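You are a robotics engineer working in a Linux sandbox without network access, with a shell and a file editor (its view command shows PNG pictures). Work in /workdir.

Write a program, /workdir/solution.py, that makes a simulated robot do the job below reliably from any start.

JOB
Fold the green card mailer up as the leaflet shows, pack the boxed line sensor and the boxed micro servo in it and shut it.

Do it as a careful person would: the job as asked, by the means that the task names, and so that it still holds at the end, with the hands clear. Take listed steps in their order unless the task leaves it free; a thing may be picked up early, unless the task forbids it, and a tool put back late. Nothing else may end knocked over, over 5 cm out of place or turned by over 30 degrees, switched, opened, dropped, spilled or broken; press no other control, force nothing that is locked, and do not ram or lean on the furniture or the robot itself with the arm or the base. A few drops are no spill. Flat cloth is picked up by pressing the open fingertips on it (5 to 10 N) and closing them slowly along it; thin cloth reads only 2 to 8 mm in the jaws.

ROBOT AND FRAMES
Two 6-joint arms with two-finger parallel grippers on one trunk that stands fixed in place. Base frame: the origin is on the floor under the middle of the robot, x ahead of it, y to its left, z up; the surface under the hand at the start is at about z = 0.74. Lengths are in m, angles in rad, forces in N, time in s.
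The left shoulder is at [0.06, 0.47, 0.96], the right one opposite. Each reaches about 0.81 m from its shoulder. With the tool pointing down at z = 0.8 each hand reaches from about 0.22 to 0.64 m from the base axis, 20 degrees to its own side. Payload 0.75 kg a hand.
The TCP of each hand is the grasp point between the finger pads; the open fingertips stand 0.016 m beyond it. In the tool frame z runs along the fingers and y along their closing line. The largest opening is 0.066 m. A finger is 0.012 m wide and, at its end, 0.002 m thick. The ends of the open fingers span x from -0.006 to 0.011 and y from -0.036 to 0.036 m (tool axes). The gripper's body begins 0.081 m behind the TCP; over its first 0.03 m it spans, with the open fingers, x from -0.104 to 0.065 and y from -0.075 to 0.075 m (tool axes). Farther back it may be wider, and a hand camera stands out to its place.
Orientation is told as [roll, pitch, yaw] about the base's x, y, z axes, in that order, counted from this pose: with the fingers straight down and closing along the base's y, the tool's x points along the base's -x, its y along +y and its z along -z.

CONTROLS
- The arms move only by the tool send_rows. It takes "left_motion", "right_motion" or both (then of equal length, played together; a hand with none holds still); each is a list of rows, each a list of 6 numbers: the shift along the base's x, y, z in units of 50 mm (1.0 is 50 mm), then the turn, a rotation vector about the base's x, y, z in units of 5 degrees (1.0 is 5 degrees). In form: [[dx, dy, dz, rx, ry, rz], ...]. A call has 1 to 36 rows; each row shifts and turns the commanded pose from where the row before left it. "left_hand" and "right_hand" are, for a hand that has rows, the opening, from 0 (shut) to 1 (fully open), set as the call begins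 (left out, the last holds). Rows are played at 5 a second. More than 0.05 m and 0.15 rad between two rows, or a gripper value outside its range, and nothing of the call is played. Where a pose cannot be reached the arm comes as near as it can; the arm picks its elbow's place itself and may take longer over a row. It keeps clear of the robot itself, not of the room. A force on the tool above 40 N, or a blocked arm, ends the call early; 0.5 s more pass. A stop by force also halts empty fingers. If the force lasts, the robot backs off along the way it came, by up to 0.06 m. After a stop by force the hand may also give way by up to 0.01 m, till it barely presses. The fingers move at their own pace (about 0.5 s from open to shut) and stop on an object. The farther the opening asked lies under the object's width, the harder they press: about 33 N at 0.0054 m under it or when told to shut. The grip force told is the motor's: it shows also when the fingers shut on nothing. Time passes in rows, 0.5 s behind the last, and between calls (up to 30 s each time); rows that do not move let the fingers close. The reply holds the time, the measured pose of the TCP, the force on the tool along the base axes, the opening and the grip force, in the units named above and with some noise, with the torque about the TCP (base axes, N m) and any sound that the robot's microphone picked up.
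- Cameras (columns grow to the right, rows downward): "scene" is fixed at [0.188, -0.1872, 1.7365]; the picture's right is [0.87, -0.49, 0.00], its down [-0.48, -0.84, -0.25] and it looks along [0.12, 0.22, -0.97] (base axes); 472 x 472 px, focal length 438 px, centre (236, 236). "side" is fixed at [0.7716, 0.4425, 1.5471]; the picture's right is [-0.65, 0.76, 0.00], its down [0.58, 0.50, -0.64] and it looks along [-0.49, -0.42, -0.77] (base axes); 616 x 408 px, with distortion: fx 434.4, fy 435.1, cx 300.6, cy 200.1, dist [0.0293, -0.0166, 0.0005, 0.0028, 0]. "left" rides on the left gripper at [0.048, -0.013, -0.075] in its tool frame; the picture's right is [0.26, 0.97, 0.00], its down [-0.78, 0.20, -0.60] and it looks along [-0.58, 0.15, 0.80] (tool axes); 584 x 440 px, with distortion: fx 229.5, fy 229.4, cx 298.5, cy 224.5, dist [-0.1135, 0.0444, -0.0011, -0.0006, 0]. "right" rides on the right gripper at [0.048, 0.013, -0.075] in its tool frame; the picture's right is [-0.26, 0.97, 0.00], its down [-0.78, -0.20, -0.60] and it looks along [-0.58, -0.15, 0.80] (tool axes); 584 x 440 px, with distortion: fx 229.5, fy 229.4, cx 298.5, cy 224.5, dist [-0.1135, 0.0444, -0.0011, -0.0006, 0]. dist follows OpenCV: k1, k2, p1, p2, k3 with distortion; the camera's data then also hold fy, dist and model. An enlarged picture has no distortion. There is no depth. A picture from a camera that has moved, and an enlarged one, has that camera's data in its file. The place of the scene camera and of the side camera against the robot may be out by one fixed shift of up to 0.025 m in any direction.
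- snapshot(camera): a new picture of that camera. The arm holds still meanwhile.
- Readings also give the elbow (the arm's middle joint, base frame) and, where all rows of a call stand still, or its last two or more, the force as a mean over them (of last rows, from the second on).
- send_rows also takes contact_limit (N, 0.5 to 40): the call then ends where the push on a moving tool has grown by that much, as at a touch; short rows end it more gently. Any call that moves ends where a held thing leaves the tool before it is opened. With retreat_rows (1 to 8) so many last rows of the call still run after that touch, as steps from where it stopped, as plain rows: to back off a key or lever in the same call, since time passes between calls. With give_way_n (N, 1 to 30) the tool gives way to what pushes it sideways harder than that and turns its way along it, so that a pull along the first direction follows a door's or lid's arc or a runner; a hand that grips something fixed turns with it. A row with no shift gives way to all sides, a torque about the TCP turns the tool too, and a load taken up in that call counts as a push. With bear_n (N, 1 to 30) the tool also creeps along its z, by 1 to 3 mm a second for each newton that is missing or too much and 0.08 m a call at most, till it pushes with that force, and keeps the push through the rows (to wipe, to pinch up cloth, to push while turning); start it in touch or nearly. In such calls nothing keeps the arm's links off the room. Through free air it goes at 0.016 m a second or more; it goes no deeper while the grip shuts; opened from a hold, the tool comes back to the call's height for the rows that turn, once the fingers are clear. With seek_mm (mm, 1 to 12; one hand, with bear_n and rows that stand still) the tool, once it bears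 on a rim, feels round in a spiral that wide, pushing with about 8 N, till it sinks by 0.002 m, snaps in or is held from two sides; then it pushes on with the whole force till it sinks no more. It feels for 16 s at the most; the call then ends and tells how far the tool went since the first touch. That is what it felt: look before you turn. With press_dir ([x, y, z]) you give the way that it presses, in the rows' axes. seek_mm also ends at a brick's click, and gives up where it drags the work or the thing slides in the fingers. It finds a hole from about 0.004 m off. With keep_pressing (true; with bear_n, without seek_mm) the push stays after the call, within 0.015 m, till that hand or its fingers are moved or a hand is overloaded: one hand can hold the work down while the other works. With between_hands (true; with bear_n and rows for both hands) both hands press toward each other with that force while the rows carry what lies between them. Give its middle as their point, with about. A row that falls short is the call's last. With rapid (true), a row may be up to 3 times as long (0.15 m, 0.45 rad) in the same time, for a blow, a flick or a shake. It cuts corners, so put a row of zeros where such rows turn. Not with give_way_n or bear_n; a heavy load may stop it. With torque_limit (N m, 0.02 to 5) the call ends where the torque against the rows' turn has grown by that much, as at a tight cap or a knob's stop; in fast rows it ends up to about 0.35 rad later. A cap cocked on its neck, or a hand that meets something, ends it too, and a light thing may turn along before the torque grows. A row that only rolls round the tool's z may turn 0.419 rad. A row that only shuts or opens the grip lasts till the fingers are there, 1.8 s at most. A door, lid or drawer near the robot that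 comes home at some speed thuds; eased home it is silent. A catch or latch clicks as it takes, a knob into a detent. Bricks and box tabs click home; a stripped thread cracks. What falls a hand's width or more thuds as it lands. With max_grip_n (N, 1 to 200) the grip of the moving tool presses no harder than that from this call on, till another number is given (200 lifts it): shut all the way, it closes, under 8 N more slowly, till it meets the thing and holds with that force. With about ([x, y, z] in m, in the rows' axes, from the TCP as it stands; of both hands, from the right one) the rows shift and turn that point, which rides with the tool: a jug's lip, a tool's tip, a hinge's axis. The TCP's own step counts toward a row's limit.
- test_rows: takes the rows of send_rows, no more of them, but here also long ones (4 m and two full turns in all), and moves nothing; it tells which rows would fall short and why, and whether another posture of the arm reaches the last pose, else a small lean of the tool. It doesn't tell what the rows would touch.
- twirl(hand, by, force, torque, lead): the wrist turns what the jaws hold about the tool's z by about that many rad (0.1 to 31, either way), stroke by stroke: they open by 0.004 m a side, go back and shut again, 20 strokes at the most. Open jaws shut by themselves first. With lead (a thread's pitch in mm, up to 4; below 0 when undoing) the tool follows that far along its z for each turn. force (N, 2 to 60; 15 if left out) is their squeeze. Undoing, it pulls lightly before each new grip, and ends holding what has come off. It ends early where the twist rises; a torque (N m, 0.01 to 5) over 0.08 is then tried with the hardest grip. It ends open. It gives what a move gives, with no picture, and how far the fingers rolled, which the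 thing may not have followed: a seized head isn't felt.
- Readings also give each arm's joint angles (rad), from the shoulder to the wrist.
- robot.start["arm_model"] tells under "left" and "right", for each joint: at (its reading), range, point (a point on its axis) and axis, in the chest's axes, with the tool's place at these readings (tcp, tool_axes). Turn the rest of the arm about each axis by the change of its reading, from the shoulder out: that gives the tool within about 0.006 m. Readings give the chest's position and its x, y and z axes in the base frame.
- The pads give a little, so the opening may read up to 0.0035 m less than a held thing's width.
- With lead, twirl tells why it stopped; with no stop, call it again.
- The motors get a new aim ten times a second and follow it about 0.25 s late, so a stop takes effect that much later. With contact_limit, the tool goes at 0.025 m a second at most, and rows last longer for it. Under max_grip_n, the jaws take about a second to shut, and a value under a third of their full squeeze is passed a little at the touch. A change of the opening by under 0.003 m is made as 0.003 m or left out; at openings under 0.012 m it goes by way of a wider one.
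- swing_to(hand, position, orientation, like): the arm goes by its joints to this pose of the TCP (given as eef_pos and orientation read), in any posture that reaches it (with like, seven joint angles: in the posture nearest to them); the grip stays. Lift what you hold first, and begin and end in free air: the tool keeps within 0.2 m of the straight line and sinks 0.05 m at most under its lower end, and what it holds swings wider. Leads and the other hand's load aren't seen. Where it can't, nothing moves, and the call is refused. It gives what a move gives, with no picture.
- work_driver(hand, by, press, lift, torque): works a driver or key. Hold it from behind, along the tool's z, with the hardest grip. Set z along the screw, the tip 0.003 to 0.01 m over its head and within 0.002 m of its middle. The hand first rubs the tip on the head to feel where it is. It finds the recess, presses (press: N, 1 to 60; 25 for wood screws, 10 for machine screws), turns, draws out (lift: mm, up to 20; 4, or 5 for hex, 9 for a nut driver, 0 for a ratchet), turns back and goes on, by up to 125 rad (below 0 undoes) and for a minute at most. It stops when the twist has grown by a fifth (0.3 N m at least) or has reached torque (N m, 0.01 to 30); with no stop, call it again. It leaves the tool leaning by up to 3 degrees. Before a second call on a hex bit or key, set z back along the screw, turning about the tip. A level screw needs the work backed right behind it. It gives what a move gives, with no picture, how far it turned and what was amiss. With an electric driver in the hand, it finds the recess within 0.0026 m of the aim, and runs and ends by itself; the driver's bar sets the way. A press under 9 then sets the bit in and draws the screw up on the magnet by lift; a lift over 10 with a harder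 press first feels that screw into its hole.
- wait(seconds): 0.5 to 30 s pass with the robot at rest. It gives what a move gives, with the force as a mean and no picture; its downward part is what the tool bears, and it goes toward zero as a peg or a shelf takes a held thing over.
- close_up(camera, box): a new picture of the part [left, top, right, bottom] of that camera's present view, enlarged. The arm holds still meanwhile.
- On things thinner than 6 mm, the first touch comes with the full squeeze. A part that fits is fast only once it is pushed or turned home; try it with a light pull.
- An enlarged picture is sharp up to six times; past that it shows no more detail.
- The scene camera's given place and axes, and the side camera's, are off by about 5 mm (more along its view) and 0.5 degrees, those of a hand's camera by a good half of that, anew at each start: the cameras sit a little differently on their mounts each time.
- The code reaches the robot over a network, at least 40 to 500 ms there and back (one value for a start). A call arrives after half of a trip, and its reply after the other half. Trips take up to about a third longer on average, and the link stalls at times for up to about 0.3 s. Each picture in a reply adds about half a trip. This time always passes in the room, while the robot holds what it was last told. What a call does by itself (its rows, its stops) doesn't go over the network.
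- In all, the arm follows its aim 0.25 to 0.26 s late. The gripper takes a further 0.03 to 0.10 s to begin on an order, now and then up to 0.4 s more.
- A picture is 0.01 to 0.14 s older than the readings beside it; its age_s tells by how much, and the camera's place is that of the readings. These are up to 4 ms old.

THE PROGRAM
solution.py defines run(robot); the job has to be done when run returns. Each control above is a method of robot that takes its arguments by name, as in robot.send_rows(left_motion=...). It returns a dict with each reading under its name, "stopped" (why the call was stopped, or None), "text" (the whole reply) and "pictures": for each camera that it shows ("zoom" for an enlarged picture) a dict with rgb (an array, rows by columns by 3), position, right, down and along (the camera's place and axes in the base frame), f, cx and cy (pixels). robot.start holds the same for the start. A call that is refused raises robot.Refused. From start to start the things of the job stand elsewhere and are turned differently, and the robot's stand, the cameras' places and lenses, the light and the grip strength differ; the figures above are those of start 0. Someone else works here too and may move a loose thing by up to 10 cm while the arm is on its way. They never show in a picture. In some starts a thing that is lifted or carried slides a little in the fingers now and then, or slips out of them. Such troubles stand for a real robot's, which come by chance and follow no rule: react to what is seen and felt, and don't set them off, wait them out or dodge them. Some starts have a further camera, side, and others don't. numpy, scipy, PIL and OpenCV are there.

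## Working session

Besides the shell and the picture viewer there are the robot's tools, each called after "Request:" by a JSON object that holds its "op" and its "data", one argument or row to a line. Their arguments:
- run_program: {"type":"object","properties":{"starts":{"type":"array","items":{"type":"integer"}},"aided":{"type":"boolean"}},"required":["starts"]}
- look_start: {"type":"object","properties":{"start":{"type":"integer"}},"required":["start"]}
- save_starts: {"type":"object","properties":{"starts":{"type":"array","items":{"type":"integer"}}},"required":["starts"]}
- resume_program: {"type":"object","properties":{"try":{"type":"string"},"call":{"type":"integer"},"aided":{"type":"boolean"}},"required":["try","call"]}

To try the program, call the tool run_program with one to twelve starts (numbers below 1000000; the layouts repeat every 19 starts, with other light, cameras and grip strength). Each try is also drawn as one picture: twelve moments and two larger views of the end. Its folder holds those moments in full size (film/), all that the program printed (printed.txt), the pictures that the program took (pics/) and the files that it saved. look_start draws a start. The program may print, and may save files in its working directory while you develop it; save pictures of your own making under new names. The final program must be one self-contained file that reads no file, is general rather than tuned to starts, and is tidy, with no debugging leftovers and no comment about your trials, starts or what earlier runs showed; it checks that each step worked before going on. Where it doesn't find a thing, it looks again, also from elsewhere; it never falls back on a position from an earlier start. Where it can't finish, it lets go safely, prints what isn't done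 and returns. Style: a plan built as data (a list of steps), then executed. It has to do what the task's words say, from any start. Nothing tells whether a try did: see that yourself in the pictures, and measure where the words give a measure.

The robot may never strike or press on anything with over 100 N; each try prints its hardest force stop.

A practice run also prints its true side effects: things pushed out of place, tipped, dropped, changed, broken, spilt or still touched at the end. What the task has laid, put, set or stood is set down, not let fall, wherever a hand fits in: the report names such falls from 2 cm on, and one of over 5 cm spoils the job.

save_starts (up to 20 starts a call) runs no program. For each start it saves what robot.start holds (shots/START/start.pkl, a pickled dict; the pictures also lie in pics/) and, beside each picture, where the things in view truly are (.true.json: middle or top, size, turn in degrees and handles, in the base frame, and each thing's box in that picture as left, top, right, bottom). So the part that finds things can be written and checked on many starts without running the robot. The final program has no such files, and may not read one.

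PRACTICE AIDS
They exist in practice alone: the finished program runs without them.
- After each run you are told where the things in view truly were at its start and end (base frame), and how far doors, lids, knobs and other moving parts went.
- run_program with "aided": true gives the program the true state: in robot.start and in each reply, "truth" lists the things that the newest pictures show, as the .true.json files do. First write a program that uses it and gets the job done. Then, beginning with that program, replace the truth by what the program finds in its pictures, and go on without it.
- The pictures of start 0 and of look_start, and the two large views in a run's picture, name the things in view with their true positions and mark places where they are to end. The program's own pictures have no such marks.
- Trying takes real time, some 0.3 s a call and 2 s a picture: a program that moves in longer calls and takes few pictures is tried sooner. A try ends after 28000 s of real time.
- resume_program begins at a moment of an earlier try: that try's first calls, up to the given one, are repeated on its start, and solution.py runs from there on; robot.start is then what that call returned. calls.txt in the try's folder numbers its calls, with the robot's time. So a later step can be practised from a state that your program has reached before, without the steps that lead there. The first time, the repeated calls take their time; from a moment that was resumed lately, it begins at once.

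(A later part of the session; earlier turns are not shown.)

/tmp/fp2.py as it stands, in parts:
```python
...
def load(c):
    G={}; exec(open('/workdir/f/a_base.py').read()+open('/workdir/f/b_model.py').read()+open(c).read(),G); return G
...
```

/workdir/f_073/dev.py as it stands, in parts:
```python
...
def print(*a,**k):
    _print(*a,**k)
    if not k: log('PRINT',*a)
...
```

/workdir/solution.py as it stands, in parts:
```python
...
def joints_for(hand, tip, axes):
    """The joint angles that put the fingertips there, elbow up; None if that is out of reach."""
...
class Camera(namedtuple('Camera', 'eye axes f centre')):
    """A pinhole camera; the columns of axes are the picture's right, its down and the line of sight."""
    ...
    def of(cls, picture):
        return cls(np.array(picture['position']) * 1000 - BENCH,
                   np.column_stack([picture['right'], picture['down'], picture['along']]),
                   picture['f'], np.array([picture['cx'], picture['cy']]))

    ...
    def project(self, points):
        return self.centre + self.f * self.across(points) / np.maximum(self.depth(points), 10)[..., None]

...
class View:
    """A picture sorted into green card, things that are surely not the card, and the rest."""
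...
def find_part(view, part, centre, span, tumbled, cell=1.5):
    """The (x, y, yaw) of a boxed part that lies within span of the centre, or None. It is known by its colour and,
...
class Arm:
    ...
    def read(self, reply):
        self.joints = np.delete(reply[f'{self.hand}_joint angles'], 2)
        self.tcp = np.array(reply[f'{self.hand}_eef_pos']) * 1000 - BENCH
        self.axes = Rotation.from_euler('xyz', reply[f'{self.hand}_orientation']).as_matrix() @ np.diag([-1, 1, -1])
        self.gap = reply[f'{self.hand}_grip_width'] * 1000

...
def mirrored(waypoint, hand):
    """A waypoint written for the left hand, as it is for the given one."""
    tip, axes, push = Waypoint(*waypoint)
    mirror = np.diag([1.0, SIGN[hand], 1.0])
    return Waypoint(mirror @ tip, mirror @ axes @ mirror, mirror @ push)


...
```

```bash
cd /workdir; sed -n 1219,1262p solution.py; cat f/dev.py
```

```text
def raise_side(site):
    """Get a fingertip under a side flap, lift it upright, and break the crease at the top of the outer wall."""
    edge, force, axes, steep = 216.9, (6, 8, 5)[site.attempt % 3], leaning(0, 14, 270), leaning(-12, 24, 270)

    def at(v, z, push=(0, 0, 0)):
        return pad((0, v, z), axes, -1, FULL_GAP, push)

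    def braced(side_push, down=20):
        return [((0, -33, 5), ON_FLOOR, (0, side_push, -down))]

    def under(angle, radius, inward, drive, du=0, dv=14, gap=FULL_GAP):
        point, direction = on_arc(SIDE_HINGE, V, angle, radius, 1.5)
        return pad(point, leaning(du, dv, 270), -1, gap, drive * np.cross(U, direction) - inward * direction)

    def above_top(angle, drive):
        point, direction = on_arc(SIDE_HINGE + WALL_HEIGHT * Z, V, 90 + angle, 29, 1.5)
        return pad(point, steep, -1, 50, drive * np.cross(U, direction))

    site.approach([((-10, 210, 150), leaning(-5, 10, 280)), at(edge + 3, 57)],
                  [((-20, -170, 170), leaning(-10, -10, 260)), ((-14, -33, 95), ON_FLOOR)], FULL_GAP, 0)
    site.move(100, [at(edge + 3, 15)], [((0, -33, 18), ON_FLOOR)], trim=True, rest=1)
    site.move(100, [at(edge + 3, 7)], [((0, -33, 10), ON_FLOOR)], trim=True, rest=1)
    site.move(30, [at(edge + 3, 0, (0, 0, -4))], pin(0, -33, ON_FLOOR, 20), rest=1)
    site.move(20, [at(edge, 0, (0, -force, -2))], braced(force / 2), rest=1)
    site.move(20, [at(edge - 1.5, 15, (0, -force, 0))], rest=4)
    site.move(40, [at(edge + 6, 15), at(edge + 5, 5), at(edge + 3, 0, (0, 0, -3))], braced(0), rest=1)
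    site.move(20, [at(edge - 4, 0, (0, -2, 0))], braced(2))
    site.move(7, [at(edge - 4, 0, (0, -2, 6))], rest=1)  # lightens the fingertip till it slides under the edge
    site.move(40, [under(5, 121, 2.5, 1), under(15, 120, 2.5, 1.3), under(25, 119, 2, 1.3),
                   under(35, 118, 1, 1)], rest=1)
    site.move(100, [under(50, 112, 0, 0.5, -4), under(65, 104, 0, 0.5, -8, 16), under(80, 95, 0, 1, -12, 20, 60),
                    under(90, 90, 0, 1.5, -12, 24, 50)], gap=50, rest=1)
    site.move(40, [above_top(10, 3), above_top(25, 5)], braced(3), rest=1)
    site.move(40, [above_top(40, 4), above_top(55, 3)], braced(1), rest=1)
    site.move(120, [above_top(20, 0), under(80, 105, 0, 0, -12, 20, 50), under(62, 135, 0, 0, -12, 18, 50),
                    pad((-3, 165, 140), leaning(-14, 18, 270), 1, 48)], braced(0, 16))
    site.move(150, [((-20, 230, 170), leaning(-8, 10, 290))],
              [((0, -33, 8), ON_FLOOR), ((-14, -40, 100), ON_FLOOR), ((-25, -110, 160), ON_FLOOR)])


def roll_side(site):
    """Roll the inner wall over the ears with one finger, then squeeze the double wall between both. The tabs reach


# ======== development wrapper (not part of the final program)
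import os, pickle, glob, sys, json, time as _time
SHORT={'front':'F','back':'B','lid':'lid','tuck':'tk'}
for _s in HANDS:
    for _a,_b in(('outer','o'),('top','t'),('inner','i'),('front ear','fe'),('back ear','be'),('wing','w')): SHORT[f'{_s} {_a}']=_s[0].upper()+_b
TRUE={'fold':{},'pose':None,'parts':{}}
def _truth(r):
    for t in r.get('truth',[]):
        n=t['name'].replace('green card mailer','').strip()
        if 'now' in t: TRUE['fold'][n.replace(' wall top',' top').replace(' wall','').replace('lid wing','wing').replace(' flap','')]=t['now']
        elif n=='': TRUE['pose']=np.array([t['centre'][0]*1e3,t['centre'][1]*1e3,(t['yaw']+270)%360-180]); TRUE['tilt']=t['tilt']
        elif 'boxed' in n: TRUE['parts'][n]=np.array([t['centre'][0]*1e3,t['centre'][1]*1e3,t['yaw'],t['centre'][2]*1e3-740])
def _f(v,n=0): return '['+' '.join(f'{x:.{n}f}' for x in np.ravel(v))+']'
def _fold(f): return ' '.join(f'{SHORT[k]}{f[k]:.0f}' for k in CREASES if k in f and abs(f[k])>2.5)
def log(*a):
    with open('log.txt','a') as f: print(*a,file=f)
class Spy:
    def __init__(s,r): s.r=r; s.start=r.start; s.Refused=r.Refused; s.t=r.start['time_s']; _truth(r.start); s.pics=[]; s.text=''
    def __getattr__(s,n):
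        def call(**k):
            r=getattr(s.r,n)(**k); _truth(r); s.t=r.get('time_s',s.t)
            if n=='close_up': s.pics=s.pics[-2:]+[r['pictures']['zoom']['rgb']]
            else: s.text+=' '.join(l for l in r['text'].split('\n') if not l.startswith(('stops so','time_s','left_','right_','left joints','right joints','chest','taken')))[:150]; s.last=r
            return r
        return call
def _wrap(cls,name,after):
    old=getattr(cls,name)
    def new(s,*a,**k):
        try: r=old(s,*a,**k)
        except Exception as e: after(s,a,k,e); raise
        after(s,a,k,r); return r
    setattr(cls,name,new)
def _moved(rig,a,k,r):
    fr=sys._getframe(2)
    while fr.f_code.co_name in('move','approach','new','make_up','_smove'): fr=fr.f_back
    o=f'  {rig.robot.t:.0f} {fr.f_code.co_name}:{fr.f_lineno}'
    for h in a[0] if isinstance(a[0],dict) else []:
        arm=rig.arms[h]; tip=arm.pose()[0]; e=tip-tip_pose(h,arm.target())[0]
        if JOB.pose is not None: tip=np.r_[JOB.to_mailer_frame(tip)[:2],tip[2]]
        o+=f" {h[0]}{_f(tip)}e{_f(e)}F{_f(rig.robot.last[h+'_wrist_force'])}g{arm.gap:.0f}"
    if TRUE['pose'] is not None: o+=f" M{_f(TRUE['pose'])}{'/%d'%TRUE['tilt'] if TRUE['tilt'] else ''} "+_fold({k:v for k,v in TRUE['fold'].items() if abs(v-LASTF.get(k,0))>2.5})
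    log(o,rig.robot.text); rig.robot.text=''
LASTF={}
def _surveyed(job,a,k,r):
    sp=job.rig.robot; o=f"{sp.t:.1f} SURVEY {_f(job.pose,1)} q{r if isinstance(r,float) else 0:.2f} {_fold(job.fold)}"
    if TRUE['pose'] is not None:
        o+=f" | dpose{_f(job.pose-TRUE['pose'],1)} "+' '.join(f'{SHORT[k]}:{v:.0f}/{job.fold[k]:.0f}' for k,v in TRUE['fold'].items() if abs(v-job.fold[k])>4)
    log(o); LASTF.update(TRUE['fold'])
    pickle.dump({'views':[(tuple(v.camera),cv2.imencode('.png',p)[1]) for v,p in zip(job.views,sp.pics)],'true':TRUE,'before':BEFORE,'outcomes':a,'pose':job.pose,'fold':job.fold},open(f'survey_{sp.t:06.1f}.pkl','wb'))
    BEFORE.update(pose=job.pose.copy(),fold=dict(job.fold))
    if isinstance(r,Exception) and not HYBRID: return
    if HYBRID and TRUE['pose'] is not None:
        job.fold.update({k:v for k,v in TRUE['fold'].items() if abs(v-job.fold[k])>4})
def _save(job,a,k,r):
    sp=job.rig.robot
    d={k:v for k,v in job.__dict__.items() if k not in('rig','views','parts','packed','calibrate','locate','survey','load','tumbled')}
    pickle.dump({'job':d,'parts':{p.name:v for p,v in job.parts.items()},'packed':{p.name:v for p,v in job.packed.items()},'scene':tuple(job.rig.scene),'arms':{h:a.__dict__ for h,a in job.rig.arms.items()},'true':TRUE,'shapes':job.rig.shapes,'lenses':{k:tuple(v) for k,v in job.rig.lenses.items()},'mounts':job.rig.mounts},open(f'state_{sp.t:06.1f}.pkl','wb'))
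    if job.packed: log('   packed',{p.name[6:]:_f(v) for p,v in job.packed.items()})
BEFORE={}
_tl=Job.to_lookout
def _to_lookout(s,*a): TRUE['fold'].clear(); _tl(s,*a)
Job.to_lookout=_to_lookout
_wrap(Rig,'move',_moved); _wrap(Rig,'wait',_moved); _wrap(Job,'survey',_surveyed); _wrap(Job,'check_contents',_save)
_wrap(Job,'calibrate',lambda j,a,k,r:log('CAL',_f(j.pose,1),TRUE['pose'],*[_f(x.errors*([1e3]*6+[1]*3+[1e3]*3)) for x in j.rig.arms.values()],r or ''))
_wrap(Job,'follow',lambda j,a,k,r:log('FOLLOW',_f(j.pose,1),TRUE['pose'],r or ''))
_wrap(Job,'sight_with',lambda j,a,k,r:r or log('   no sight',a))
_wrap(Job,'locate',lambda j,a,k,r:log('LOCATE',a[0].name,r if isinstance(r,Exception) else _f(r),TRUE['parts'].get(a[0].name)))
_Site=Site.__init__
def _site(s,job,hand,attempt):
    _Site(s,job,hand,attempt); st=sys._getframe(1).f_locals.get('step')
    if st:
        log('STEP',st.name,attempt)
        if STOP and STOP in st.name: raise SystemExit
Site.__init__=_site
_print=print
def print(*a,**k):
    _print(*a,**k)
    if not k: log('PRINT',*a)
_run=run; _Job=Job.__init__
def run(robot):
    global JOB
    sp=Spy(robot)
    def init(s,r):
        global JOB
        JOB=s
        if sp.t<1: return _Job(s,r)
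        fs=[f for f in glob.glob(f"/workdir/runs/{RESUME}_start{os.getcwd().split('start')[1].split('_')[0]}/state_*.pkl") if abs(float(f[-10:-4])-sp.t)<4]; d=pickle.load(open(fs[0],'rb'))
        s.rig=Rig.__new__(Rig); s.rig.robot=r; s.rig.scene=Camera(*d['scene']); s.rig.shapes=d['shapes']; s.rig.lenses={k:Camera(*v) for k,v in d['lenses'].items()}; s.rig.mounts=d['mounts']; s.rig.clicks=0; s.rig.arms={}
        for h in HANDS: s.rig.arms[h]=Arm.__new__(Arm); s.rig.arms[h].__dict__.update(d['arms'][h]); s.rig.arms[h].read(r.start); s.rig.arms[h].restart()
        s.__dict__.update(d['job']); P={p.name:p for p in(SERVO,SENSOR)}; s.parts={P[k]:v for k,v in d['parts'].items()}; s.packed={P[k]:np.array([4.,P[k].berth,0]) for k in d['packed']}; TRUE.update(d['true']); s.views=[]; s.doubted=None; s.load=None; s.tumbled=set()
        s.calibrate=lambda:None; loc=s.locate; n=[0]
        def locate(p):
            n[0]+=1
            if n[0]>2: return loc(p)
        s.locate=locate; sv=s.survey
        def survey(*a):
            sv(*a)
            if not a: s.check_contents()
        s.survey=survey
    Job.__init__=init
    try: _run(sp)
    except SystemExit: pass
    print('t',sp.t,{k:v for k,v in JOB.tries.items() if v>1})
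FINE=os.path.exists('/workdir/FINE') and open('/workdir/FINE').read().split()
_note=Rig.note
def _fine(s,reply):
    r=_note(s,reply); names=[]; fr=sys._getframe(1)
    while fr: names.append(fr.f_code.co_name); fr=fr.f_back
    Rig.ROWS_PER_CALL=36
    if FINE and any(n in names for n in FINE) and 'approach' not in names:
        o='      .'
        for h,arm in s.arms.items():
            tip=arm.pose()[0]; o+=f" {h[0]}{_f(np.r_[JOB.to_mailer_frame(tip)[:2],tip[2]])}F{_f(reply[h+'_wrist_force'])}"
        log(o,f"M{_f(TRUE['pose'])}/{TRUE['tilt']}",_fold({k:TRUE['fold'][k] for k in('back','lid','tuck') if k in TRUE['fold']}),(reply['stopped'] or '')[:18])
    return r
Rig.note=_fine

if os.path.exists('/workdir/MISPLACE'):
    _lay=lay_in_berth; _seen=set()
    def lay_in_berth(part,site):
        if part in _seen: return _lay(part,site)
        _seen.add(part); v=part.berth*SIGN[site.hand]
        u,v,yaw=(-14,v,8) if part is SENSOR else (-8,v-14,-35)
        axes=leaning(-14,0,270+yaw); site.move(60,[((u,v,30),axes)],carrying=True)
        b=site.place(((u,v,0),axes),site.hand); put_down(site.job,b.tip,b.axes)
        site.move(150, [((-12, v, 100), INTO_TRAY), ((-30, 160, 140), INTO_TRAY)])

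if os.path.exists('/workdir/SABOTAGE'):
    _n=int(os.getcwd().split('start')[1].split('_')[0]); SAB=json.load(open('/workdir/SABOTAGE')).get(str(_n),[])
    _src=open('/workdir/solution.py').read()
    if 'underbent' in SAB:
        _s=_src[_src.index('def shut_lid('):_src.index('def press_lid(')].replace('def shut_lid','def bad_shut').replace('40, 62, 116','46, 62, 80').replace(', on_tuck(88, 41, 2, 7), on_tuck(104, 40, 2, 6)','').replace('expect(corner, 12','expect(corner, 92')
        exec(_s); PLAN[-2]=PLAN[-2]._replace(action=lambda site:(shut_lid if site.attempt else bad_shut)(site))
    _sm=Site.move; _cnt=Counter()
    def _smove(s,*a,**k):
        name=sys._getframe(1).f_code.co_name; _cnt[name]+=1
        if 'nostroke' in SAB and name=='roll_side' and a[0]==20 and len(a[1])==1: return
        for item in SAB:
            if item[0]==name and item[1]==_cnt[name]:
                log('SABOTAGE',item)
                if item[2]=='drop':
                    _sm(s,150,[((-15,160,100),INTO_TRAY),((item[3],item[4],100),INTO_TRAY)],rest=1); _sm(s,100,[((item[3],item[4],100),INTO_TRAY)],gap=66,rest=3); _sm(s,100,[((item[3],item[4],100),INTO_TRAY)],gap=0,rest=3)
                elif item[2]=='part': _sm(s,a[0],a[1][:item[3]],rest=1)
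                else: _sm(s,*a,**k)
                raise Setback('sabotage')
        _sm(s,*a,**k)
    Site.move=_smove
```

```bash
cd /workdir; cat > /tmp/where.py <<'E'
import sys, json, glob, numpy as np, cv2
sys.path.insert(0,'/workdir')
import solution as S
from PIL import Image
for run,lo,hi in (('073_start137',0,400),('073_start138',0,110),('073_start140',0,110),('074_start145',0,120)):
    print('==',run)
    calls=open(f'runs/{run}/calls.txt').read().split('\n')
    for f in sorted(glob.glob(f'runs/{run}/pics/*_zoom.png')):
        k=int(f.split('/')[-1][:3])
        if not lo<=k<=hi: continue
        d=json.load(open(f[:-3]+'json'))
        if d['position'][2]>1.4 or d['position'][1]>0: continue
        if run.endswith('137') and 60<k<360: continue
        if k<34: continue
        v=S.View(S.Camera.of(d),np.asarray(Image.open(f).convert('RGB')))
        p=S.find_part(v,S.SENSOR,(430,-300),200,False,cell=2.5)
        print(calls[k-1], np.round(np.array(d['position'])*1000), None if p is None else np.round(p))
E
python3 /tmp/where.py
```

```text
== 073_start137
37 58.6 s close_up [ 348. -221.  919.] None
41 67.2 s close_up [ 319. -292. 1037.] [ 328. -329.  102.]
45 72.5 s close_up [ 268. -283. 1030.] [ 338. -336.  -81.]
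52 85.9 s send_rows [ 320. -352. 1039.] None
364 787.8 s send_rows [ 318. -352. 1040.] None
366 790.1 s send_rows [ 269. -282. 1030.] [ 338. -334.  -81.]
368 796.1 s send_rows [ 342. -429.  925.] [ 341. -336.  -82.]
377 822.5 s close_up [ 320. -350. 1037.] None
392 862.0 s send_rows [ 321. -350. 1039.] None
394 862.8 s close_up [ 270. -282. 1029.] [ 398. -306.   99.]
396 867.8 s send_rows [ 400. -398.  925.] [ 400. -307.  -81.]
== 073_start138
37 48.1 s close_up [ 334. -188.  912.] [ 408. -220.   99.]
40 55.6 s send_rows [ 323. -261. 1039.] [ 407. -218.  -84.]
44 59.8 s send_rows [ 266. -289. 1026.] [ 407. -217.   96.]
51 70.4 s send_rows [ 325. -353. 1042.] [ 398. -218.  -87.]
54 74.3 s close_up [ 266. -289. 1022.] [ 407. -216.   94.]
56 74.5 s close_up [ 387. -300.  929.] [ 398. -216.  -84.]
67 93.0 s send_rows [ 324. -352. 1041.] [ 386. -179.  -78.]
70 99.2 s send_rows [ 267. -289. 1023.] None
77 110.2 s close_up [ 305. -108. 1066.] [ 410. -174.   99.]
79 110.4 s close_up [ 395. -253.  928.] [ 389. -172.  -78.]
91 125.4 s close_up [ 267. -289. 1026.] [ 413. -372.  102.]
95 132.0 s send_rows [ 325. -353. 1041.] None
109 154.7 s send_rows [ 327. -352. 1043.] None
== 073_start140
37 64.6 s close_up [ 335. -186.  913.] None
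41 73.9 s close_up [ 322. -263. 1040.] [ 467. -297.   57.]
45 80.0 s close_up [ 268. -288. 1026.] [ 460. -291.   63.]
53 97.1 s send_rows [ 324. -357. 1043.] [ 471. -297.   96.]
55 98.2 s close_up [ 269. -289. 1024.] [ 460. -291.   63.]
58 103.6 s close_up [ 404. -345.  928.] [ 454. -289.   60.]
70 127.3 s send_rows [ 324. -356. 1043.] None
73 128.9 s close_up [ 270. -288. 1024.] [ 376. -343.   63.]
75 133.5 s close_up [ 326. -395.  929.] [ 371. -338.   66.]
86 164.4 s send_rows [ 268. -289. 1027.] [ 378. -392.   63.]
91 173.8 s send_rows [ 324. -355. 1043.] None
106 217.8 s close_up [ 326. -356. 1044.] None
== 074_start145
37 56.2 s close_up [ 348. -113.  917.] None
41 64.6 s close_up [ 324. -188. 1038.] [ 408. -248.  105.]
45 69.7 s close_up [ 268. -290. 1030.] [ 398. -245.  105.]
52 84.3 s send_rows [ 323. -357. 1040.] None
55 90.8 s send_rows [ 269. -291. 1028.] [ 399. -245.  108.]
57 91.4 s close_up [ 421. -341.  925.] [ 404. -257.  -78.]
69 111.0 s close_up [ 268. -292. 1030.] None
76 121.1 s close_up [ 311. -115. 1071.] None
82 130.7 s close_up [ 323. -357. 1039.] None
85 135.4 s close_up [ 268. -291. 1027.] [ 394. -366.   99.]
92 146.7 s send_rows [ 310. -115. 1071.] None
101 163.4 s close_up [ 323. -357. 1039.] None
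103 166.8 s send_rows [ 268. -291. 1028.] None
110 178.9 s close_up [ 310. -116. 1071.] None
118 190.1 s send_rows [ 323. -357. 1039.] None
```

```bash
cd /workdir; awk '{print}' runs/074_start147/calls.txt | sed -n 225,300p | tr '\n' ';'
```

```text
225 479.5 s close_up;226 479.9 s close_up;227 487.6 s send_rows;228 487.9 s close_up;229 489.8 s send_rows;230 490.9 s send_rows;231 493.5 s send_rows;232 495.2 s send_rows;233 497.6 s send_rows;234 499.5 s send_rows;235 500.7 s send_rows;236 503.5 s send_rows;237 506.5 s send_rows;238 508.4 s send_rows;239 509.8 s send_rows;240 511.2 s send_rows;241 513.4 s send_rows;242 516.5 s send_rows;243 520.3 s send_rows;244 520.5 s close_up;245 520.9 s close_up;246 521.2 s close_up;247 528.3 s send_rows;248 528.5 s close_up;249 530.4 s send_rows;250 531.7 s send_rows;251 534.2 s send_rows;252 535.8 s send_rows;253 538.1 s send_rows;254 540.1 s send_rows;255 541.4 s send_rows;256 544.1 s send_rows;257 547.0 s send_rows;258 549.0 s send_rows;259 550.3 s send_rows;260 551.7 s send_rows;261 553.9 s send_rows;262 557.1 s send_rows;263 560.8 s send_rows;264 561.1 s close_up;265 561.4 s close_up;266 561.8 s close_up;267 569.5 s send_rows;268 569.8 s close_up;269 571.5 s send_rows;270 573.6 s send_rows;271 576.4 s send_rows;272 577.5 s send_rows;273 578.7 s send_rows;274 581.8 s send_rows;275 589.9 s send_rows;276 593.3 s send_rows;277 595.2 s send_rows;278 597.4 s send_rows;279 598.7 s send_rows;280 600.1 s send_rows;281 601.9 s send_rows;282 603.8 s send_rows;283 605.4 s send_rows;284 607.5 s send_rows;285 609.5 s send_rows;286 617.5 s send_rows;287 621.4 s send_rows;288 623.1 s send_rows;289 624.9 s send_rows;290 626.7 s send_rows;291 628.0 s send_rows;292 630.6 s send_rows;293 633.5 s send_rows;294 637.4 s send_rows;295 637.6 s close_up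;296 638.0 s close_up;297 638.3 s close_up;298 645.4 s send_rows;299 645.6 s close_up;300 647.3 s send_rows;
```

```bash
cd /workdir; sed -n 50,92p runs/074_start145/calls.txt | tr '\n' ';'; echo; python3 - <<'E'
import sys; sys.path.insert(0,'/workdir')
import solution as S, numpy as np
for w in S.PART_LOOKOUTS:
    for h in S.HANDS:
        m=S.mirrored(w,h); print(h, w[0], None if S.joints_for(h,m.tip,m.axes) is None else np.round(S.joints_for(h,m.tip,m.axes),2))
from PIL import Image, ImageDraw
import glob
fs=[f for f in sorted(glob.glob('runs/074_start145/pics/*_zoom.png')) if 55<=int(f.split('/')[-1][:3])<=86]
W=300
out=Image.new('RGB',(5*W,((len(fs)+4)//5)*W))
for i,f in enumerate(fs):
    im=Image.open(f).convert('RGB').resize((W,W)); ImageDraw.Draw(im).text((4,4),f[-12:-9],fill=(255,0,0)); out.paste(im,((i%5)*W,(i//5)*W))
out.save('/tmp/m145.png')
E
sed -n 205,228p runs/074_start147/calls.txt | tr '\n' ';'
```

```text
50 80.7 s send_rows;51 82.9 s send_rows;52 84.3 s send_rows;53 85.6 s send_rows;54 86.8 s send_rows;55 90.8 s send_rows;56 91.0 s close_up;57 91.4 s close_up;58 95.3 s send_rows;59 95.6 s close_up;60 96.0 s close_up;61 100.6 s send_rows;62 100.8 s close_up;63 101.2 s close_up;64 105.7 s send_rows;65 105.9 s close_up;66 106.3 s close_up;67 106.7 s close_up;68 110.8 s send_rows;69 111.0 s close_up;70 111.4 s close_up;71 115.3 s send_rows;72 115.6 s close_up;73 116.0 s close_up;74 120.5 s send_rows;75 120.7 s close_up;76 121.1 s close_up;77 122.8 s send_rows;78 125.3 s send_rows;79 129.7 s send_rows;80 129.9 s close_up;81 130.3 s close_up;82 130.7 s close_up;83 134.7 s send_rows;84 135.0 s close_up;85 135.4 s close_up;86 139.3 s send_rows;87 139.5 s close_up;88 139.9 s close_up;89 144.4 s send_rows;90 144.7 s close_up;91 145.1 s close_up;92 146.7 s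 send_rows;
left (290, 300, 190) [ 0.54 -0.    1.99  0.13  1.36  0.5 ]
right (290, 300, 190) [ 0.54 -0.    1.99  0.13  1.36  0.5 ]
left (330, 150, 240) [0.83 0.4  1.25 0.06 1.73 1.17]
right (330, 150, 240) [0.83 0.4  1.25 0.06 1.73 1.17]
left (390, 390, 200) [ 0.2   0.2   1.7   0.06  1.52 -0.14]
right (390, 390, 200) [ 0.2   0.2   1.7   0.06  1.52 -0.14]
205 447.9 s send_rows;206 448.8 s send_rows;207 450.0 s send_rows;208 451.3 s send_rows;209 453.9 s send_rows;210 455.6 s send_rows;211 455.9 s close_up;212 456.2 s close_up;213 456.6 s close_up;214 461.4 s send_rows;215 461.7 s close_up;216 463.6 s send_rows;217 464.7 s send_rows;218 467.3 s send_rows;219 468.8 s send_rows;220 470.0 s send_rows;221 471.6 s send_rows;222 475.1 s send_rows;223 478.8 s send_rows;224 479.1 s close_up;225 479.5 s close_up;226 479.9 s close_up;227 487.6 s send_rows;228 487.9 s close_up;
```

View /tmp/m145.png

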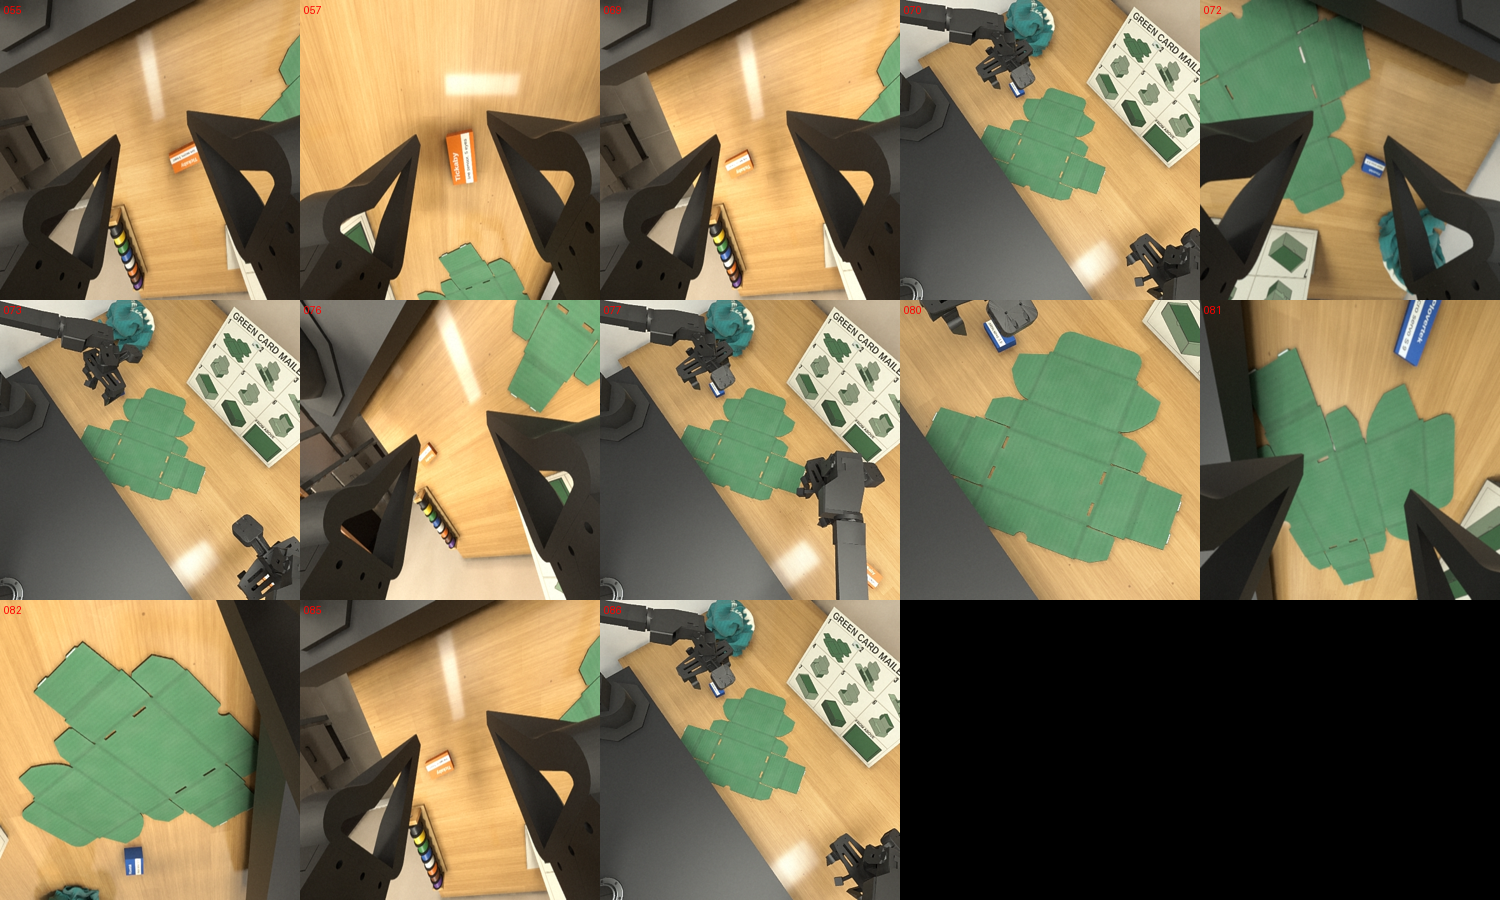

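```bash
cd /workdir; cat > /tmp/where2.py <<'E'
import sys, json, glob, numpy as np, cv2
sys.path.insert(0,'/workdir')
import solution as S
from PIL import Image
run='074_start145'
for f in sorted(glob.glob(f'runs/{run}/pics/*_zoom.png')):
    k=int(f.split('/')[-1][:3])
    if not (40<=k<=135 or k>380): continue
    d=json.load(open(f[:-3]+'json'))
    v=S.View(S.Camera.of(d),np.asarray(Image.open(f).convert('RGB')))
    ps=[S.find_part(v,S.SENSOR,(430,260*s),260,False,cell=2.5) for s in (-1,1)]
    print(k, np.round(np.array(d['position'])*1000), round(d['f']), [None if p is None else np.round(p) for p in ps])
E
python3 /tmp/where2.py; ls shots | head -50; ls /workdir/*.py /workdir/t* 2>/dev/null | head -60
```

```text
40 [ 322.  385. 1037.] 215 [None, None]
41 [ 324. -188. 1038.] 215 [array([ 408., -248.,  105.]), None]
42 [ 149. -164. 1684.] 917 [None, None]
45 [ 268. -290. 1030.] 215 [array([ 398., -245.,  105.]), None]
47 [ 267.  286. 1025.] 215 [None, None]
50 [ 149. -164. 1684.] 950 [None, None]
51 [ 320.  354. 1038.] 310 [None, None]
52 [ 323. -357. 1040.] 648 [None, array([148., 366.,  96.])]
55 [ 269. -291. 1028.] 215 [array([ 399., -245.,  108.]), None]
57 [ 421. -341.  925.] 215 [array([ 404., -257.,  -78.]), None]
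69 [ 268. -292. 1030.] 215 [None, None]
70 [ 149. -164. 1684.] 461 [None, None]
72 [ 268.  286. 1024.] 215 [None, None]
73 [ 149. -164. 1684.] 461 [None, None]
76 [ 311. -115. 1071.] 215 [None, None]
77 [ 149. -164. 1684.] 461 [array([ 413., -417.,   45.]), None]
80 [ 149. -164. 1684.] 945 [None, None]
81 [ 321.  353. 1039.] 308 [None, None]
82 [ 323. -357. 1039.] 648 [None, array([148., 364.,  96.])]
85 [ 268. -291. 1027.] 215 [array([ 394., -366.,   99.]), None]
86 [ 149. -164. 1684.] 461 [None, None]
89 [ 268.  286. 1025.] 215 [None, None]
90 [ 149. -164. 1684.] 461 [None, None]
92 [ 310. -115. 1071.] 215 [None, None]
93 [ 149. -164. 1684.] 461 [array([ 413., -417.,   45.]), None]
99 [ 149. -164. 1684.] 945 [None, None]
100 [ 322.  353. 1039.] 308 [None, None]
101 [ 323. -357. 1039.] 649 [None, array([144., 366.,  90.])]
103 [ 268. -291. 1028.] 215 [None, None]
104 [ 149. -164. 1684.] 461 [None, None]
107 [ 268.  287. 1025.] 215 [None, None]
108 [ 149. -164. 1684.] 461 [None, None]
110 [ 310. -116. 1071.] 215 [None, None]
111 [ 149. -164. 1684.] 461 [array([ 698., -210.,   84.]), None]
116 [ 149. -164. 1684.] 945 [None, None]
117 [ 321.  356. 1038.] 312 [None, None]
118 [ 323. -357. 1039.] 644 [None, None]
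121 [ 269. -291. 1027.] 215 [None, None]
124 [ 400. -464.  923.] 215 [array([ 394., -379.,  -78.]), None]
134 [ 267. -290. 1032.] 215 [None, None]
383 [ 149. -164. 1684.] 1195 [None, None]
384 [ 321.  352. 1041.] 433 [None, None]
385 [ 325. -355. 1041.] 431 [None, array([434., 492., 100.])]
387 [ 149. -164. 1684.] 1257 [None, None]
416 [ 149. -164. 1684.] 1188 [None, None]
417 [ 323.  353. 1040.] 450 [array([ 380., -364.,   45.]), None]
418 [ 325. -357. 1042.] 424 [None, array([436., 479., 117.])]
420 [ 271.  286. 1027.] 215 [None, None]
422 [391. 480. 927.] 215 [None, None]
435 [ 149. -164. 1684.] 1350 [None, None]
436 [ 322.  351. 1041.] 444 [None, None]
437 [ 323. -358. 1042.] 445 [None, array([570., 122.,  96.])]
439 [ 270. -292. 1029.] 215 [None, None]
441 [ 402. -460.  927.] 215 [array([ 392., -376.,  -78.]), None]
453 [ 149. -164. 1684.] 1350 [array([400., -58.,   0.]), None]
454 [ 321.  352. 1041.] 445 [array([392., -60.,   6.]), None]
455 [ 324. -355. 1042.] 442 [None, array([432., 495., 108.])]
457 [ 149. -164. 1684.] 1412 [None, None]
470 [ 149. -164. 1684.] 1342 [array([400., -58.,   0.]), None]
471 [ 322.  354. 1041.] 450 [array([390., -60.,  -6.]), None]
472 [ 323. -355. 1040.] 439 [None, array([428., 503.,  96.])]
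474 [ 149. -164. 1684.] 1440 [array([400., -58.,   0.]), None]
487 [ 149. -164. 1684.] 1368 [array([400., -58.,   0.]), None]
488 [ 322.  352. 1042.] 448 [array([390., -60.,   6.]), None]
489 [ 323. -358. 1041.] 439 [None, array([570., 138.,  96.])]
491 [ 149. -164. 1684.] 1440 [array([400., -58.,   0.]), None]
506 [ 149. -164. 1684.] 1359 [array([402., -57.,   2.]), None]
507 [ 320.  353. 1040.] 446 [array([392., -60.,   6.]), None]
508 [ 322. -357. 1039.] 440 [None, array([428., 503., -84.])]
510 [ 149. -164. 1684.] 1469 [array([402., -58.,  -2.]), None]
524 [ 149. -164. 1684.] 1394 [None, None]
525 [ 321.  351. 1040.] 499 [None, None]
526 [ 324. -355. 1041.] 489 [None, array([428., 504., -84.])]
0
1
10
11
12
13
14
15
16
17
18
2
3
4
5
6
7
8
9
/workdir/solution.py
```

```bash
cd /workdir; python3 - <<'E'
import sys, json; sys.path.insert(0,'/workdir')
import solution as S, numpy as np
from PIL import Image, ImageDraw
out=Image.new('RGB',(3*480,2*400))
for i,k in enumerate((69,103,124,441,111,439)):
    f=f'runs/074_start145/pics/{k:03d}_zoom.png'
    im=Image.open(f).convert('RGB'); d=ImageDraw.Draw(im); c=S.Camera.of(json.load(open(f[:-3]+'json')))
    if k==111:
        p=c.project(np.array([698,-210,9.])); d.ellipse([p[0]-14,p[1]-14,p[0]+14,p[1]+14],outline=(255,0,0))
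    d.text((4,4),str(k),fill=(255,0,0)); out.paste(im.resize((480,400)),((i%3)*480,(i//3)*400))
out.save('/tmp/m145b.png')
E
ls runs | cut -c1-3 | sort | uniq -c | tail -15 | tr '\n' ' '
```

```text
      1 061      12 062      12 063       2 064       1 065       1 066       1 067       1 068       1 069       1 070       1 071      12 072      12 073       7 074       2 900 
```

View /tmp/m145b.png

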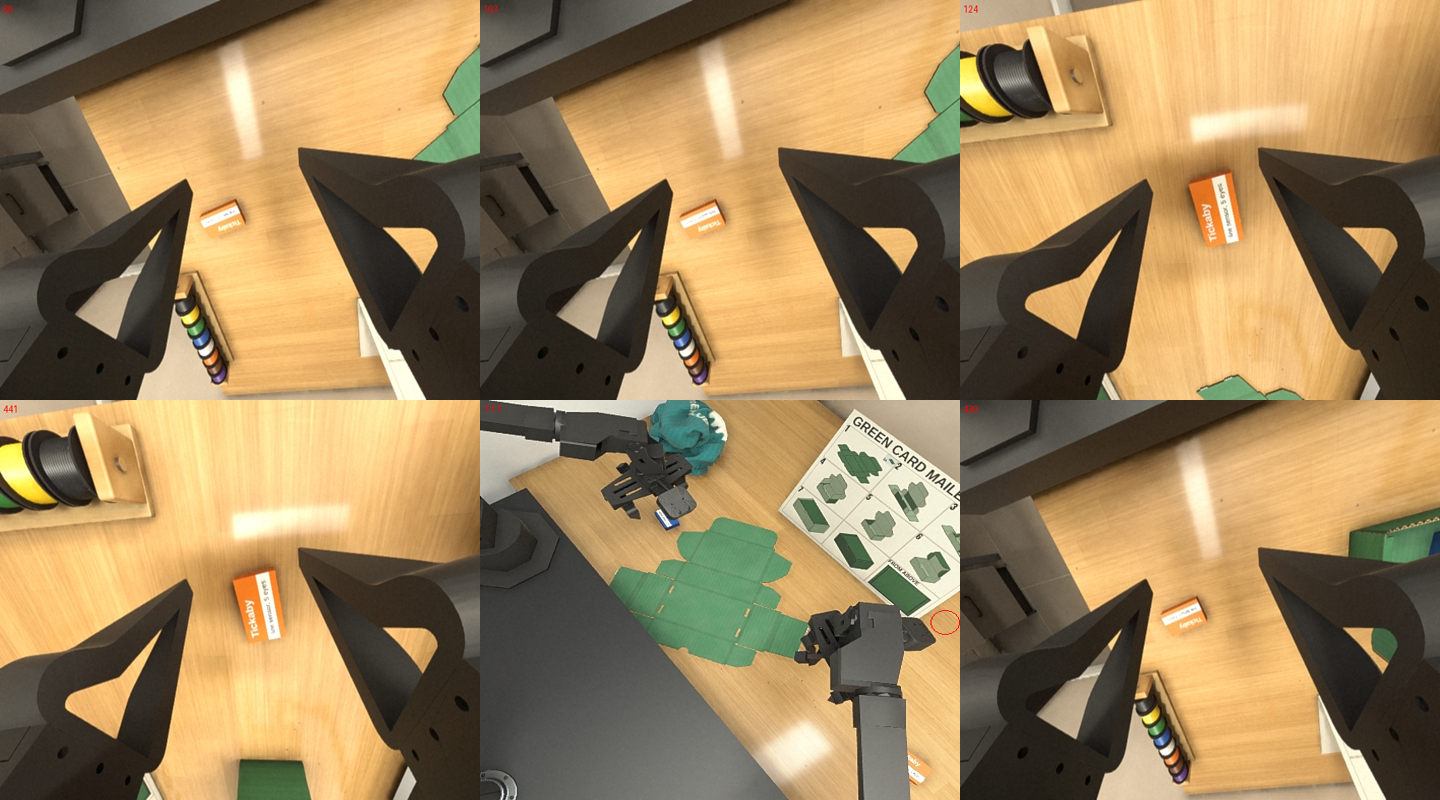

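```bash
cd /workdir; python3 - <<'E'
import re, glob, numpy as np, collections
D=collections.defaultdict(list)
for f in glob.glob('runs/072_*/log.txt')+glob.glob('runs/062_*/log.txt'):
    for l in open(f):
        m=re.match(r'\s+(\d+) (\w+):(\d+)(.*)',l)
        if not m: continue
        for h,F in re.findall(r' ([lr])\[[^\]]*\]e\[[^\]]*\]F\[([^\]]*)\]',m[4]):
            F=np.array(F.split(),float); D[m[2]].append((np.linalg.norm(F),h,f[5:17],m[3],F))
for k,v in D.items():
    v.sort(key=lambda t:-t[0])
    print(k,len(v),[(round(a),h,r[-3:],ln) for a,h,r,ln,F in v[:7]])
E
grep -n "raise_side" runs/072_start122/log.txt | head -16 | cut -c1-200; cat runs/063_start100/printed.txt
```

```text
to_lookout 1148 [(5, 'l', '118', '821'), (5, 'l', '122', '821'), (5, 'l', '114', '821'), (5, 'r', '114', '821'), (5, 'r', '113', '821'), (5, 'r', '76/', '811'), (5, 'r', '74/', '811')]
calibrate 480 [(8, 'r', '122', '850'), (8, 'r', '84/', '840'), (8, 'l', '110', '850'), (7, 'r', '82/', '840'), (7, 'l', '81/', '840'), (6, 'r', '116', '850'), (6, 'l', '114', '850')]
locate 306 [(5, 'r', '79/', '926'), (5, 'l', '79/', '926'), (5, 'l', '81/', '926'), (5, 'l', '76/', '926'), (5, 'l', '79/', '926'), (5, 'r', '122', '940'), (5, 'l', '112', '940')]
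pick_up 70 [(5, 'l', '79/', '1327'), (5, 'l', '78/', '1327'), (5, 'l', '102', '1341'), (5, 'l', '79/', '1327'), (5, 'l', '79/', '1327'), (4, 'r', '75/', '1327'), (4, 'l', '75/', '1327')]
grip 207 [(20, 'l', '79/', '1340'), (6, 'r', '122', '1356'), (5, 'r', '110', '1356'), (5, 'r', '116', '1356'), (5, 'l', '116', '1356'), (5, 'l', '115', '1356'), (5, 'l', '118', '1356')]
set_aside 26 [(5, 'l', '122', '1397'), (5, 'r', '117', '1397'), (5, 'r', '113', '1397'), (5, 'r', '82/', '1383'), (5, 'l', '84/', '1383'), (5, 'l', '77/', '1383'), (4, 'r', '122', '1397')]
put_down 192 [(9, 'r', '110', '1364'), (9, 'l', '80/', '1350'), (8, 'r', '114', '1364'), (8, 'r', '76/', '1350'), (8, 'l', '115', '1364'), (7, 'r', '118', '1364'), (7, 'l', '79/', '1350')]
drag_blank 814 [(25, 'r', '110', '1620'), (20, 'r', '81/', '1578'), (20, 'r', '114', '1620'), (20, 'l', '112', '1620'), (19, 'l', '76/', '1578'), (18, 'l', '116', '1620'), (18, 'r', '76/', '1578')]
raise_wing 376 [(29, 'l', '119', '1079'), (28, 'r', '80/', '1065'), (27, 'r', '119', '1079'), (27, 'r', '110', '1079'), (27, 'r', '117', '1079'), (27, 'r', '112', '1079'), (27, 'r', '122', '1079')]
crease_walls 486 [(29, 'r', '116', '1119'), (29, 'r', '112', '1119'), (29, 'r', '81/', '1095'), (28, 'r', '76/', '1095'), (27, 'r', '116', '1109'), (27, 'r', '114', '1119'), (27, 'r', '80/', '1095')]
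set_back_wall 256 [(31, 'r', '119', '1151'), (30, 'r', '116', '1151'), (28, 'r', '85/', '1137'), (27, 'r', '74/', '1137'), (26, 'r', '102', '1151'), (25, 'r', '76/', '1137'), (25, 'r', '117', '1151')]
set_front_wall 208 [(35, 'r', '75/', '1162'), (34, 'r', '102', '1176'), (33, 'r', '119', '1176'), (33, 'r', '110', '1176'), (32, 'r', '116', '1176'), (31, 'r', '120', '1176'), (31, 'r', '78/', '1162')]
set_ear 850 [(23, 'l', '112', '1211'), (23, 'l', '84/', '1197'), (23, 'r', '114', '1211'), (22, 'l', '74/', '1197'), (22, 'l', '113', '1211'), (22, 'l', '114', '1211'), (22, 'r', '119', '1211')]
carry_tray 216 [(7, 'l', '110', '1639'), (7, 'r', '113', '1639'), (7, 'l', '122', '1639'), (7, 'l', '122', '1639'), (7, 'l', '122', '1639'), (6, 'l', '117', '1639'), (6, 'l', '117', '1639')]
raise_side 1057 [(28, 'r', '113', '1253'), (27, 'r', '113', '1244'), (26, 'r', '119', '1244'), (26, 'r', '117', '1253'), (25, 'r', '117', '1254'), (25, 'r', '79/', '1230'), (25, 'r', '110', '1253')]
roll_side 1211 [(27, 'l', '84/', '1296'), (25, 'l', '84/', '1280'), (24, 'l', '118', '1310'), (23, 'l', '79/', '1287'), (23, 'r', '79/', '1287'), (23, 'r', '116', '1301'), (22, 'l', '84/', '1285')]
pack 126 [(25, 'l', '79/', '1397'), (7, 'r', '113', '1409'), (7, 'r', '115', '1409'), (7, 'r', '110', '1409'), (6, 'r', '116', '1409'), (6, 'l', '78/', '1395'), (6, 'r', '74/', '1395')]
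lay_in_berth 37 [(5, 'l', '120', '1419'), (5, 'r', '76/', '1405'), (5, 'r', '116', '1419'), (5, 'r', '77/', '1405'), (4, 'l', '117', '1419'), (4, 'r', '119', '1419'), (4, 'l', '78/', '1405')]
set_wing 512 [(19, 'l', '118', '1449'), (19, 'l', '74/', '1435'), (19, 'l', '116', '1449'), (18, 'l', '119', '1449'), (18, 'l', '75/', '1435'), (18, 'l', '122', '1449'), (18, 'r', '102', '1449')]
crease_tuck 170 [(10, 'r', '113', '1519'), (9, 'l', '116', '1521'), (9, 'l', '116', '1516'), (9, 'r', '112', '1521'), (8, 'r', '118', '1521'), (8, 'l', '115', '1521'), (8, 'l', '117', '1521')]
hold_ledge 144 [(18, 'r', '114', '1477'), (18, 'l', '113', '1477'), (18, 'r', '117', '1477'), (17, 'r', '115', '1477'), (17, 'r', '116', '1477'), (17, 'l', '120', '1477'), (16, 'l', '110', '1477')]
shut_lid 162 [(11, 'l', '118', '1572'), (9, 'l', '119', '1572'), (9, 'l', '120', '1572'), (9, 'l', '80/', '1527'), (9, 'l', '76/', '1527'), (9, 'l', '74/', '1530'), (8, 'r', '122', '1569')]
withdraw 262 [(5, 'l', '79/', '973'), (5, 'l', '81/', '972'), (5, 'l', '85/', '973'), (5, 'l', '78/', '972'), (5, 'l', '82/', '973'), (5, 'l', '82/', '972'), (5, 'l', '84/', '972')]
put_back 1 [(2, 'l', '80/', '1364')]
seat_tabs 4 [(19, 'l', '74/', '1308'), (5, 'l', '74/', '1309'), (4, 'l', '74/', '1307'), (3, 'l', '74/', '1306')]
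176:  458 raise_side:1239 l[-1 188 65]e[-1 0 0]F[-2 1 1]g66 r[-17 -32 95]e[-3 1 -0]F[-2 -3 1]g0 M[390 2 1] F86 B83 
177:  459 raise_side:1241 l[3 187 24]e[3 -1 1]F[0 -1 0]g66 r[-1 -33 19]e[-1 0 1]F[-1 -3 2]g0 M[390 2 1] F86 B83 
178:  460 raise_side:1242 l[1 188 15]e[1 0 0]F[2 -0 2]g66 r[-0 -34 9]e[-0 -1 -1]F[-2 -2 1]g0 M[390 2 1] F86 B83 
179:  463 raise_side:1243 l[-0 189 10]e[-0 2 2]F[-2 2 12]g66 r[1 -33 5]e[1 -0 -0]F[5 8 16]g0 M[390 1 1] F86 B83 
180:  464 raise_side:1244 l[-1 185 10]e[-1 0 1]F[-5 15 17]g66 r[1 -34 5]e[1 -1 -0]F[2 -1 17]g0 M[390 1 1] F86 B83 
181:  466 raise_side:1245 l[-1 182 22]e[-1 -1 -1]F[0 10 -3]g66 M[390 1 1] F86 B83 Lt4 Li3 
182:  468 raise_side:1246 l[-0 188 9]e[-0 1 1]F[-2 5 11]g66 r[1 -34 5]e[1 -1 -0]F[2 3 16]g0 M[390 0 1] F86 B83 
183:  469 raise_side:1247 l[0 186 10]e[0 5 1]F[-2 6 2]g66 r[1 -34 5]e[1 -1 -0]F[2 1 18]g0 M[390 0 1] F86 B83 
184:  472 raise_side:1248 l[-0 182 10]e[-0 2 1]F[-3 8 3]g66 M[390 0 1] F86 B83 
185:  475 raise_side:1249 l[-0 160 75]e[-0 1 -1]F[1 3 -1]g66 M[390 0 1] F86 B83 Lo21 Lt14 Li13 
186:  477 raise_side:1251 l[-5 67 103]e[-2 -5 2]F[-0 0 2]g50 M[390 0 1] F86 B83 Lo88 Lt10 Li6 
187:  478 raise_side:1253 l[-7 56 95]e[-5 -4 -2]F[-1 7 3]g50 r[0 -34 5]e[0 -1 -0]F[1 -2 19]g0 M[390 0 1] F86 B83 Lo91 Lt21 Li11 Lfe101 Lbe96 
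188:  479 raise_side:1254 l[-7 47 87]e[-5 -1 -1]F[-2 4 4]g50 r[0 -34 4]e[0 -1 -1]F[2 2 19]g0 M[390 0 1] F85 B83 Lo91 Lt50 Li12 Lfe102 Lbe97 
189:  481 raise_side:1255 l[-1 187 134]e[-0 -0 1]F[3 -3 -1]g50 r[0 -34 5]e[0 -1 -0]F[1 2 16]g0 M[390 0 1] F85 B83 Lo91 Lt22 
190:  484 raise_side:1257 l[-22 229 170]e[-2 -1 0]F[-0 -0 -2]g50 r[-19 -106 163]e[6 4 3]F[2 3 -1]g0 M[390 1 1] F85 B83 Lo91 Lt22 
194:  497 raise_side:1239 r[0 -186 67]e[0 1 2]F[-2 -2 0]g66 l[-18 34 93]e[-4 1 -2]F[-2 4 1]g0 M[390 1 1] F85 
Setback while trying to crease the front and back walls: stopped in row 1 (right hand): the force on the tool passed its limit at 40 N (the readings are from after the stop); the commanded pose is now the measured one
The mailer is folded, packed and shut.
```

```bash
cd /workdir; python3 - <<'E'
import sys, json, glob; sys.path.insert(0,'/workdir')
import solution as S, numpy as np
from PIL import Image, ImageDraw
run='runs/074_start147'
calls=[l.split() for l in open(run+'/calls.txt') if l.strip()]
cu=[int(c[0]) for c in calls if c[3]=='close_up']
fs=sorted(glob.glob(run+'/pics/*_zoom.png'))
print(len(cu),len(fs))
m=dict(zip(cu,fs))
ks=[211,215,224,228]
out=Image.new('RGB',(4*400,400))
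for i,k in enumerate(ks):
    f=m[k]; im=Image.open(f).convert('RGB'); d=ImageDraw.Draw(im); c=S.Camera.of(json.load(open(f[:-3]+'json')))
    for x in (300,390,480):
        for y in (-200,0,200):
            p=c.project(np.array([x,y,0.])); d.ellipse([p[0]-3,p[1]-3,p[0]+3,p[1]+3],fill=(255,0,0))
    d.text((4,4),str(k),fill=(255,0,0)); out.paste(im.resize((400,400)),(i*400,0))
out.save('/tmp/m147.png')
E
```

```text
131 131
```

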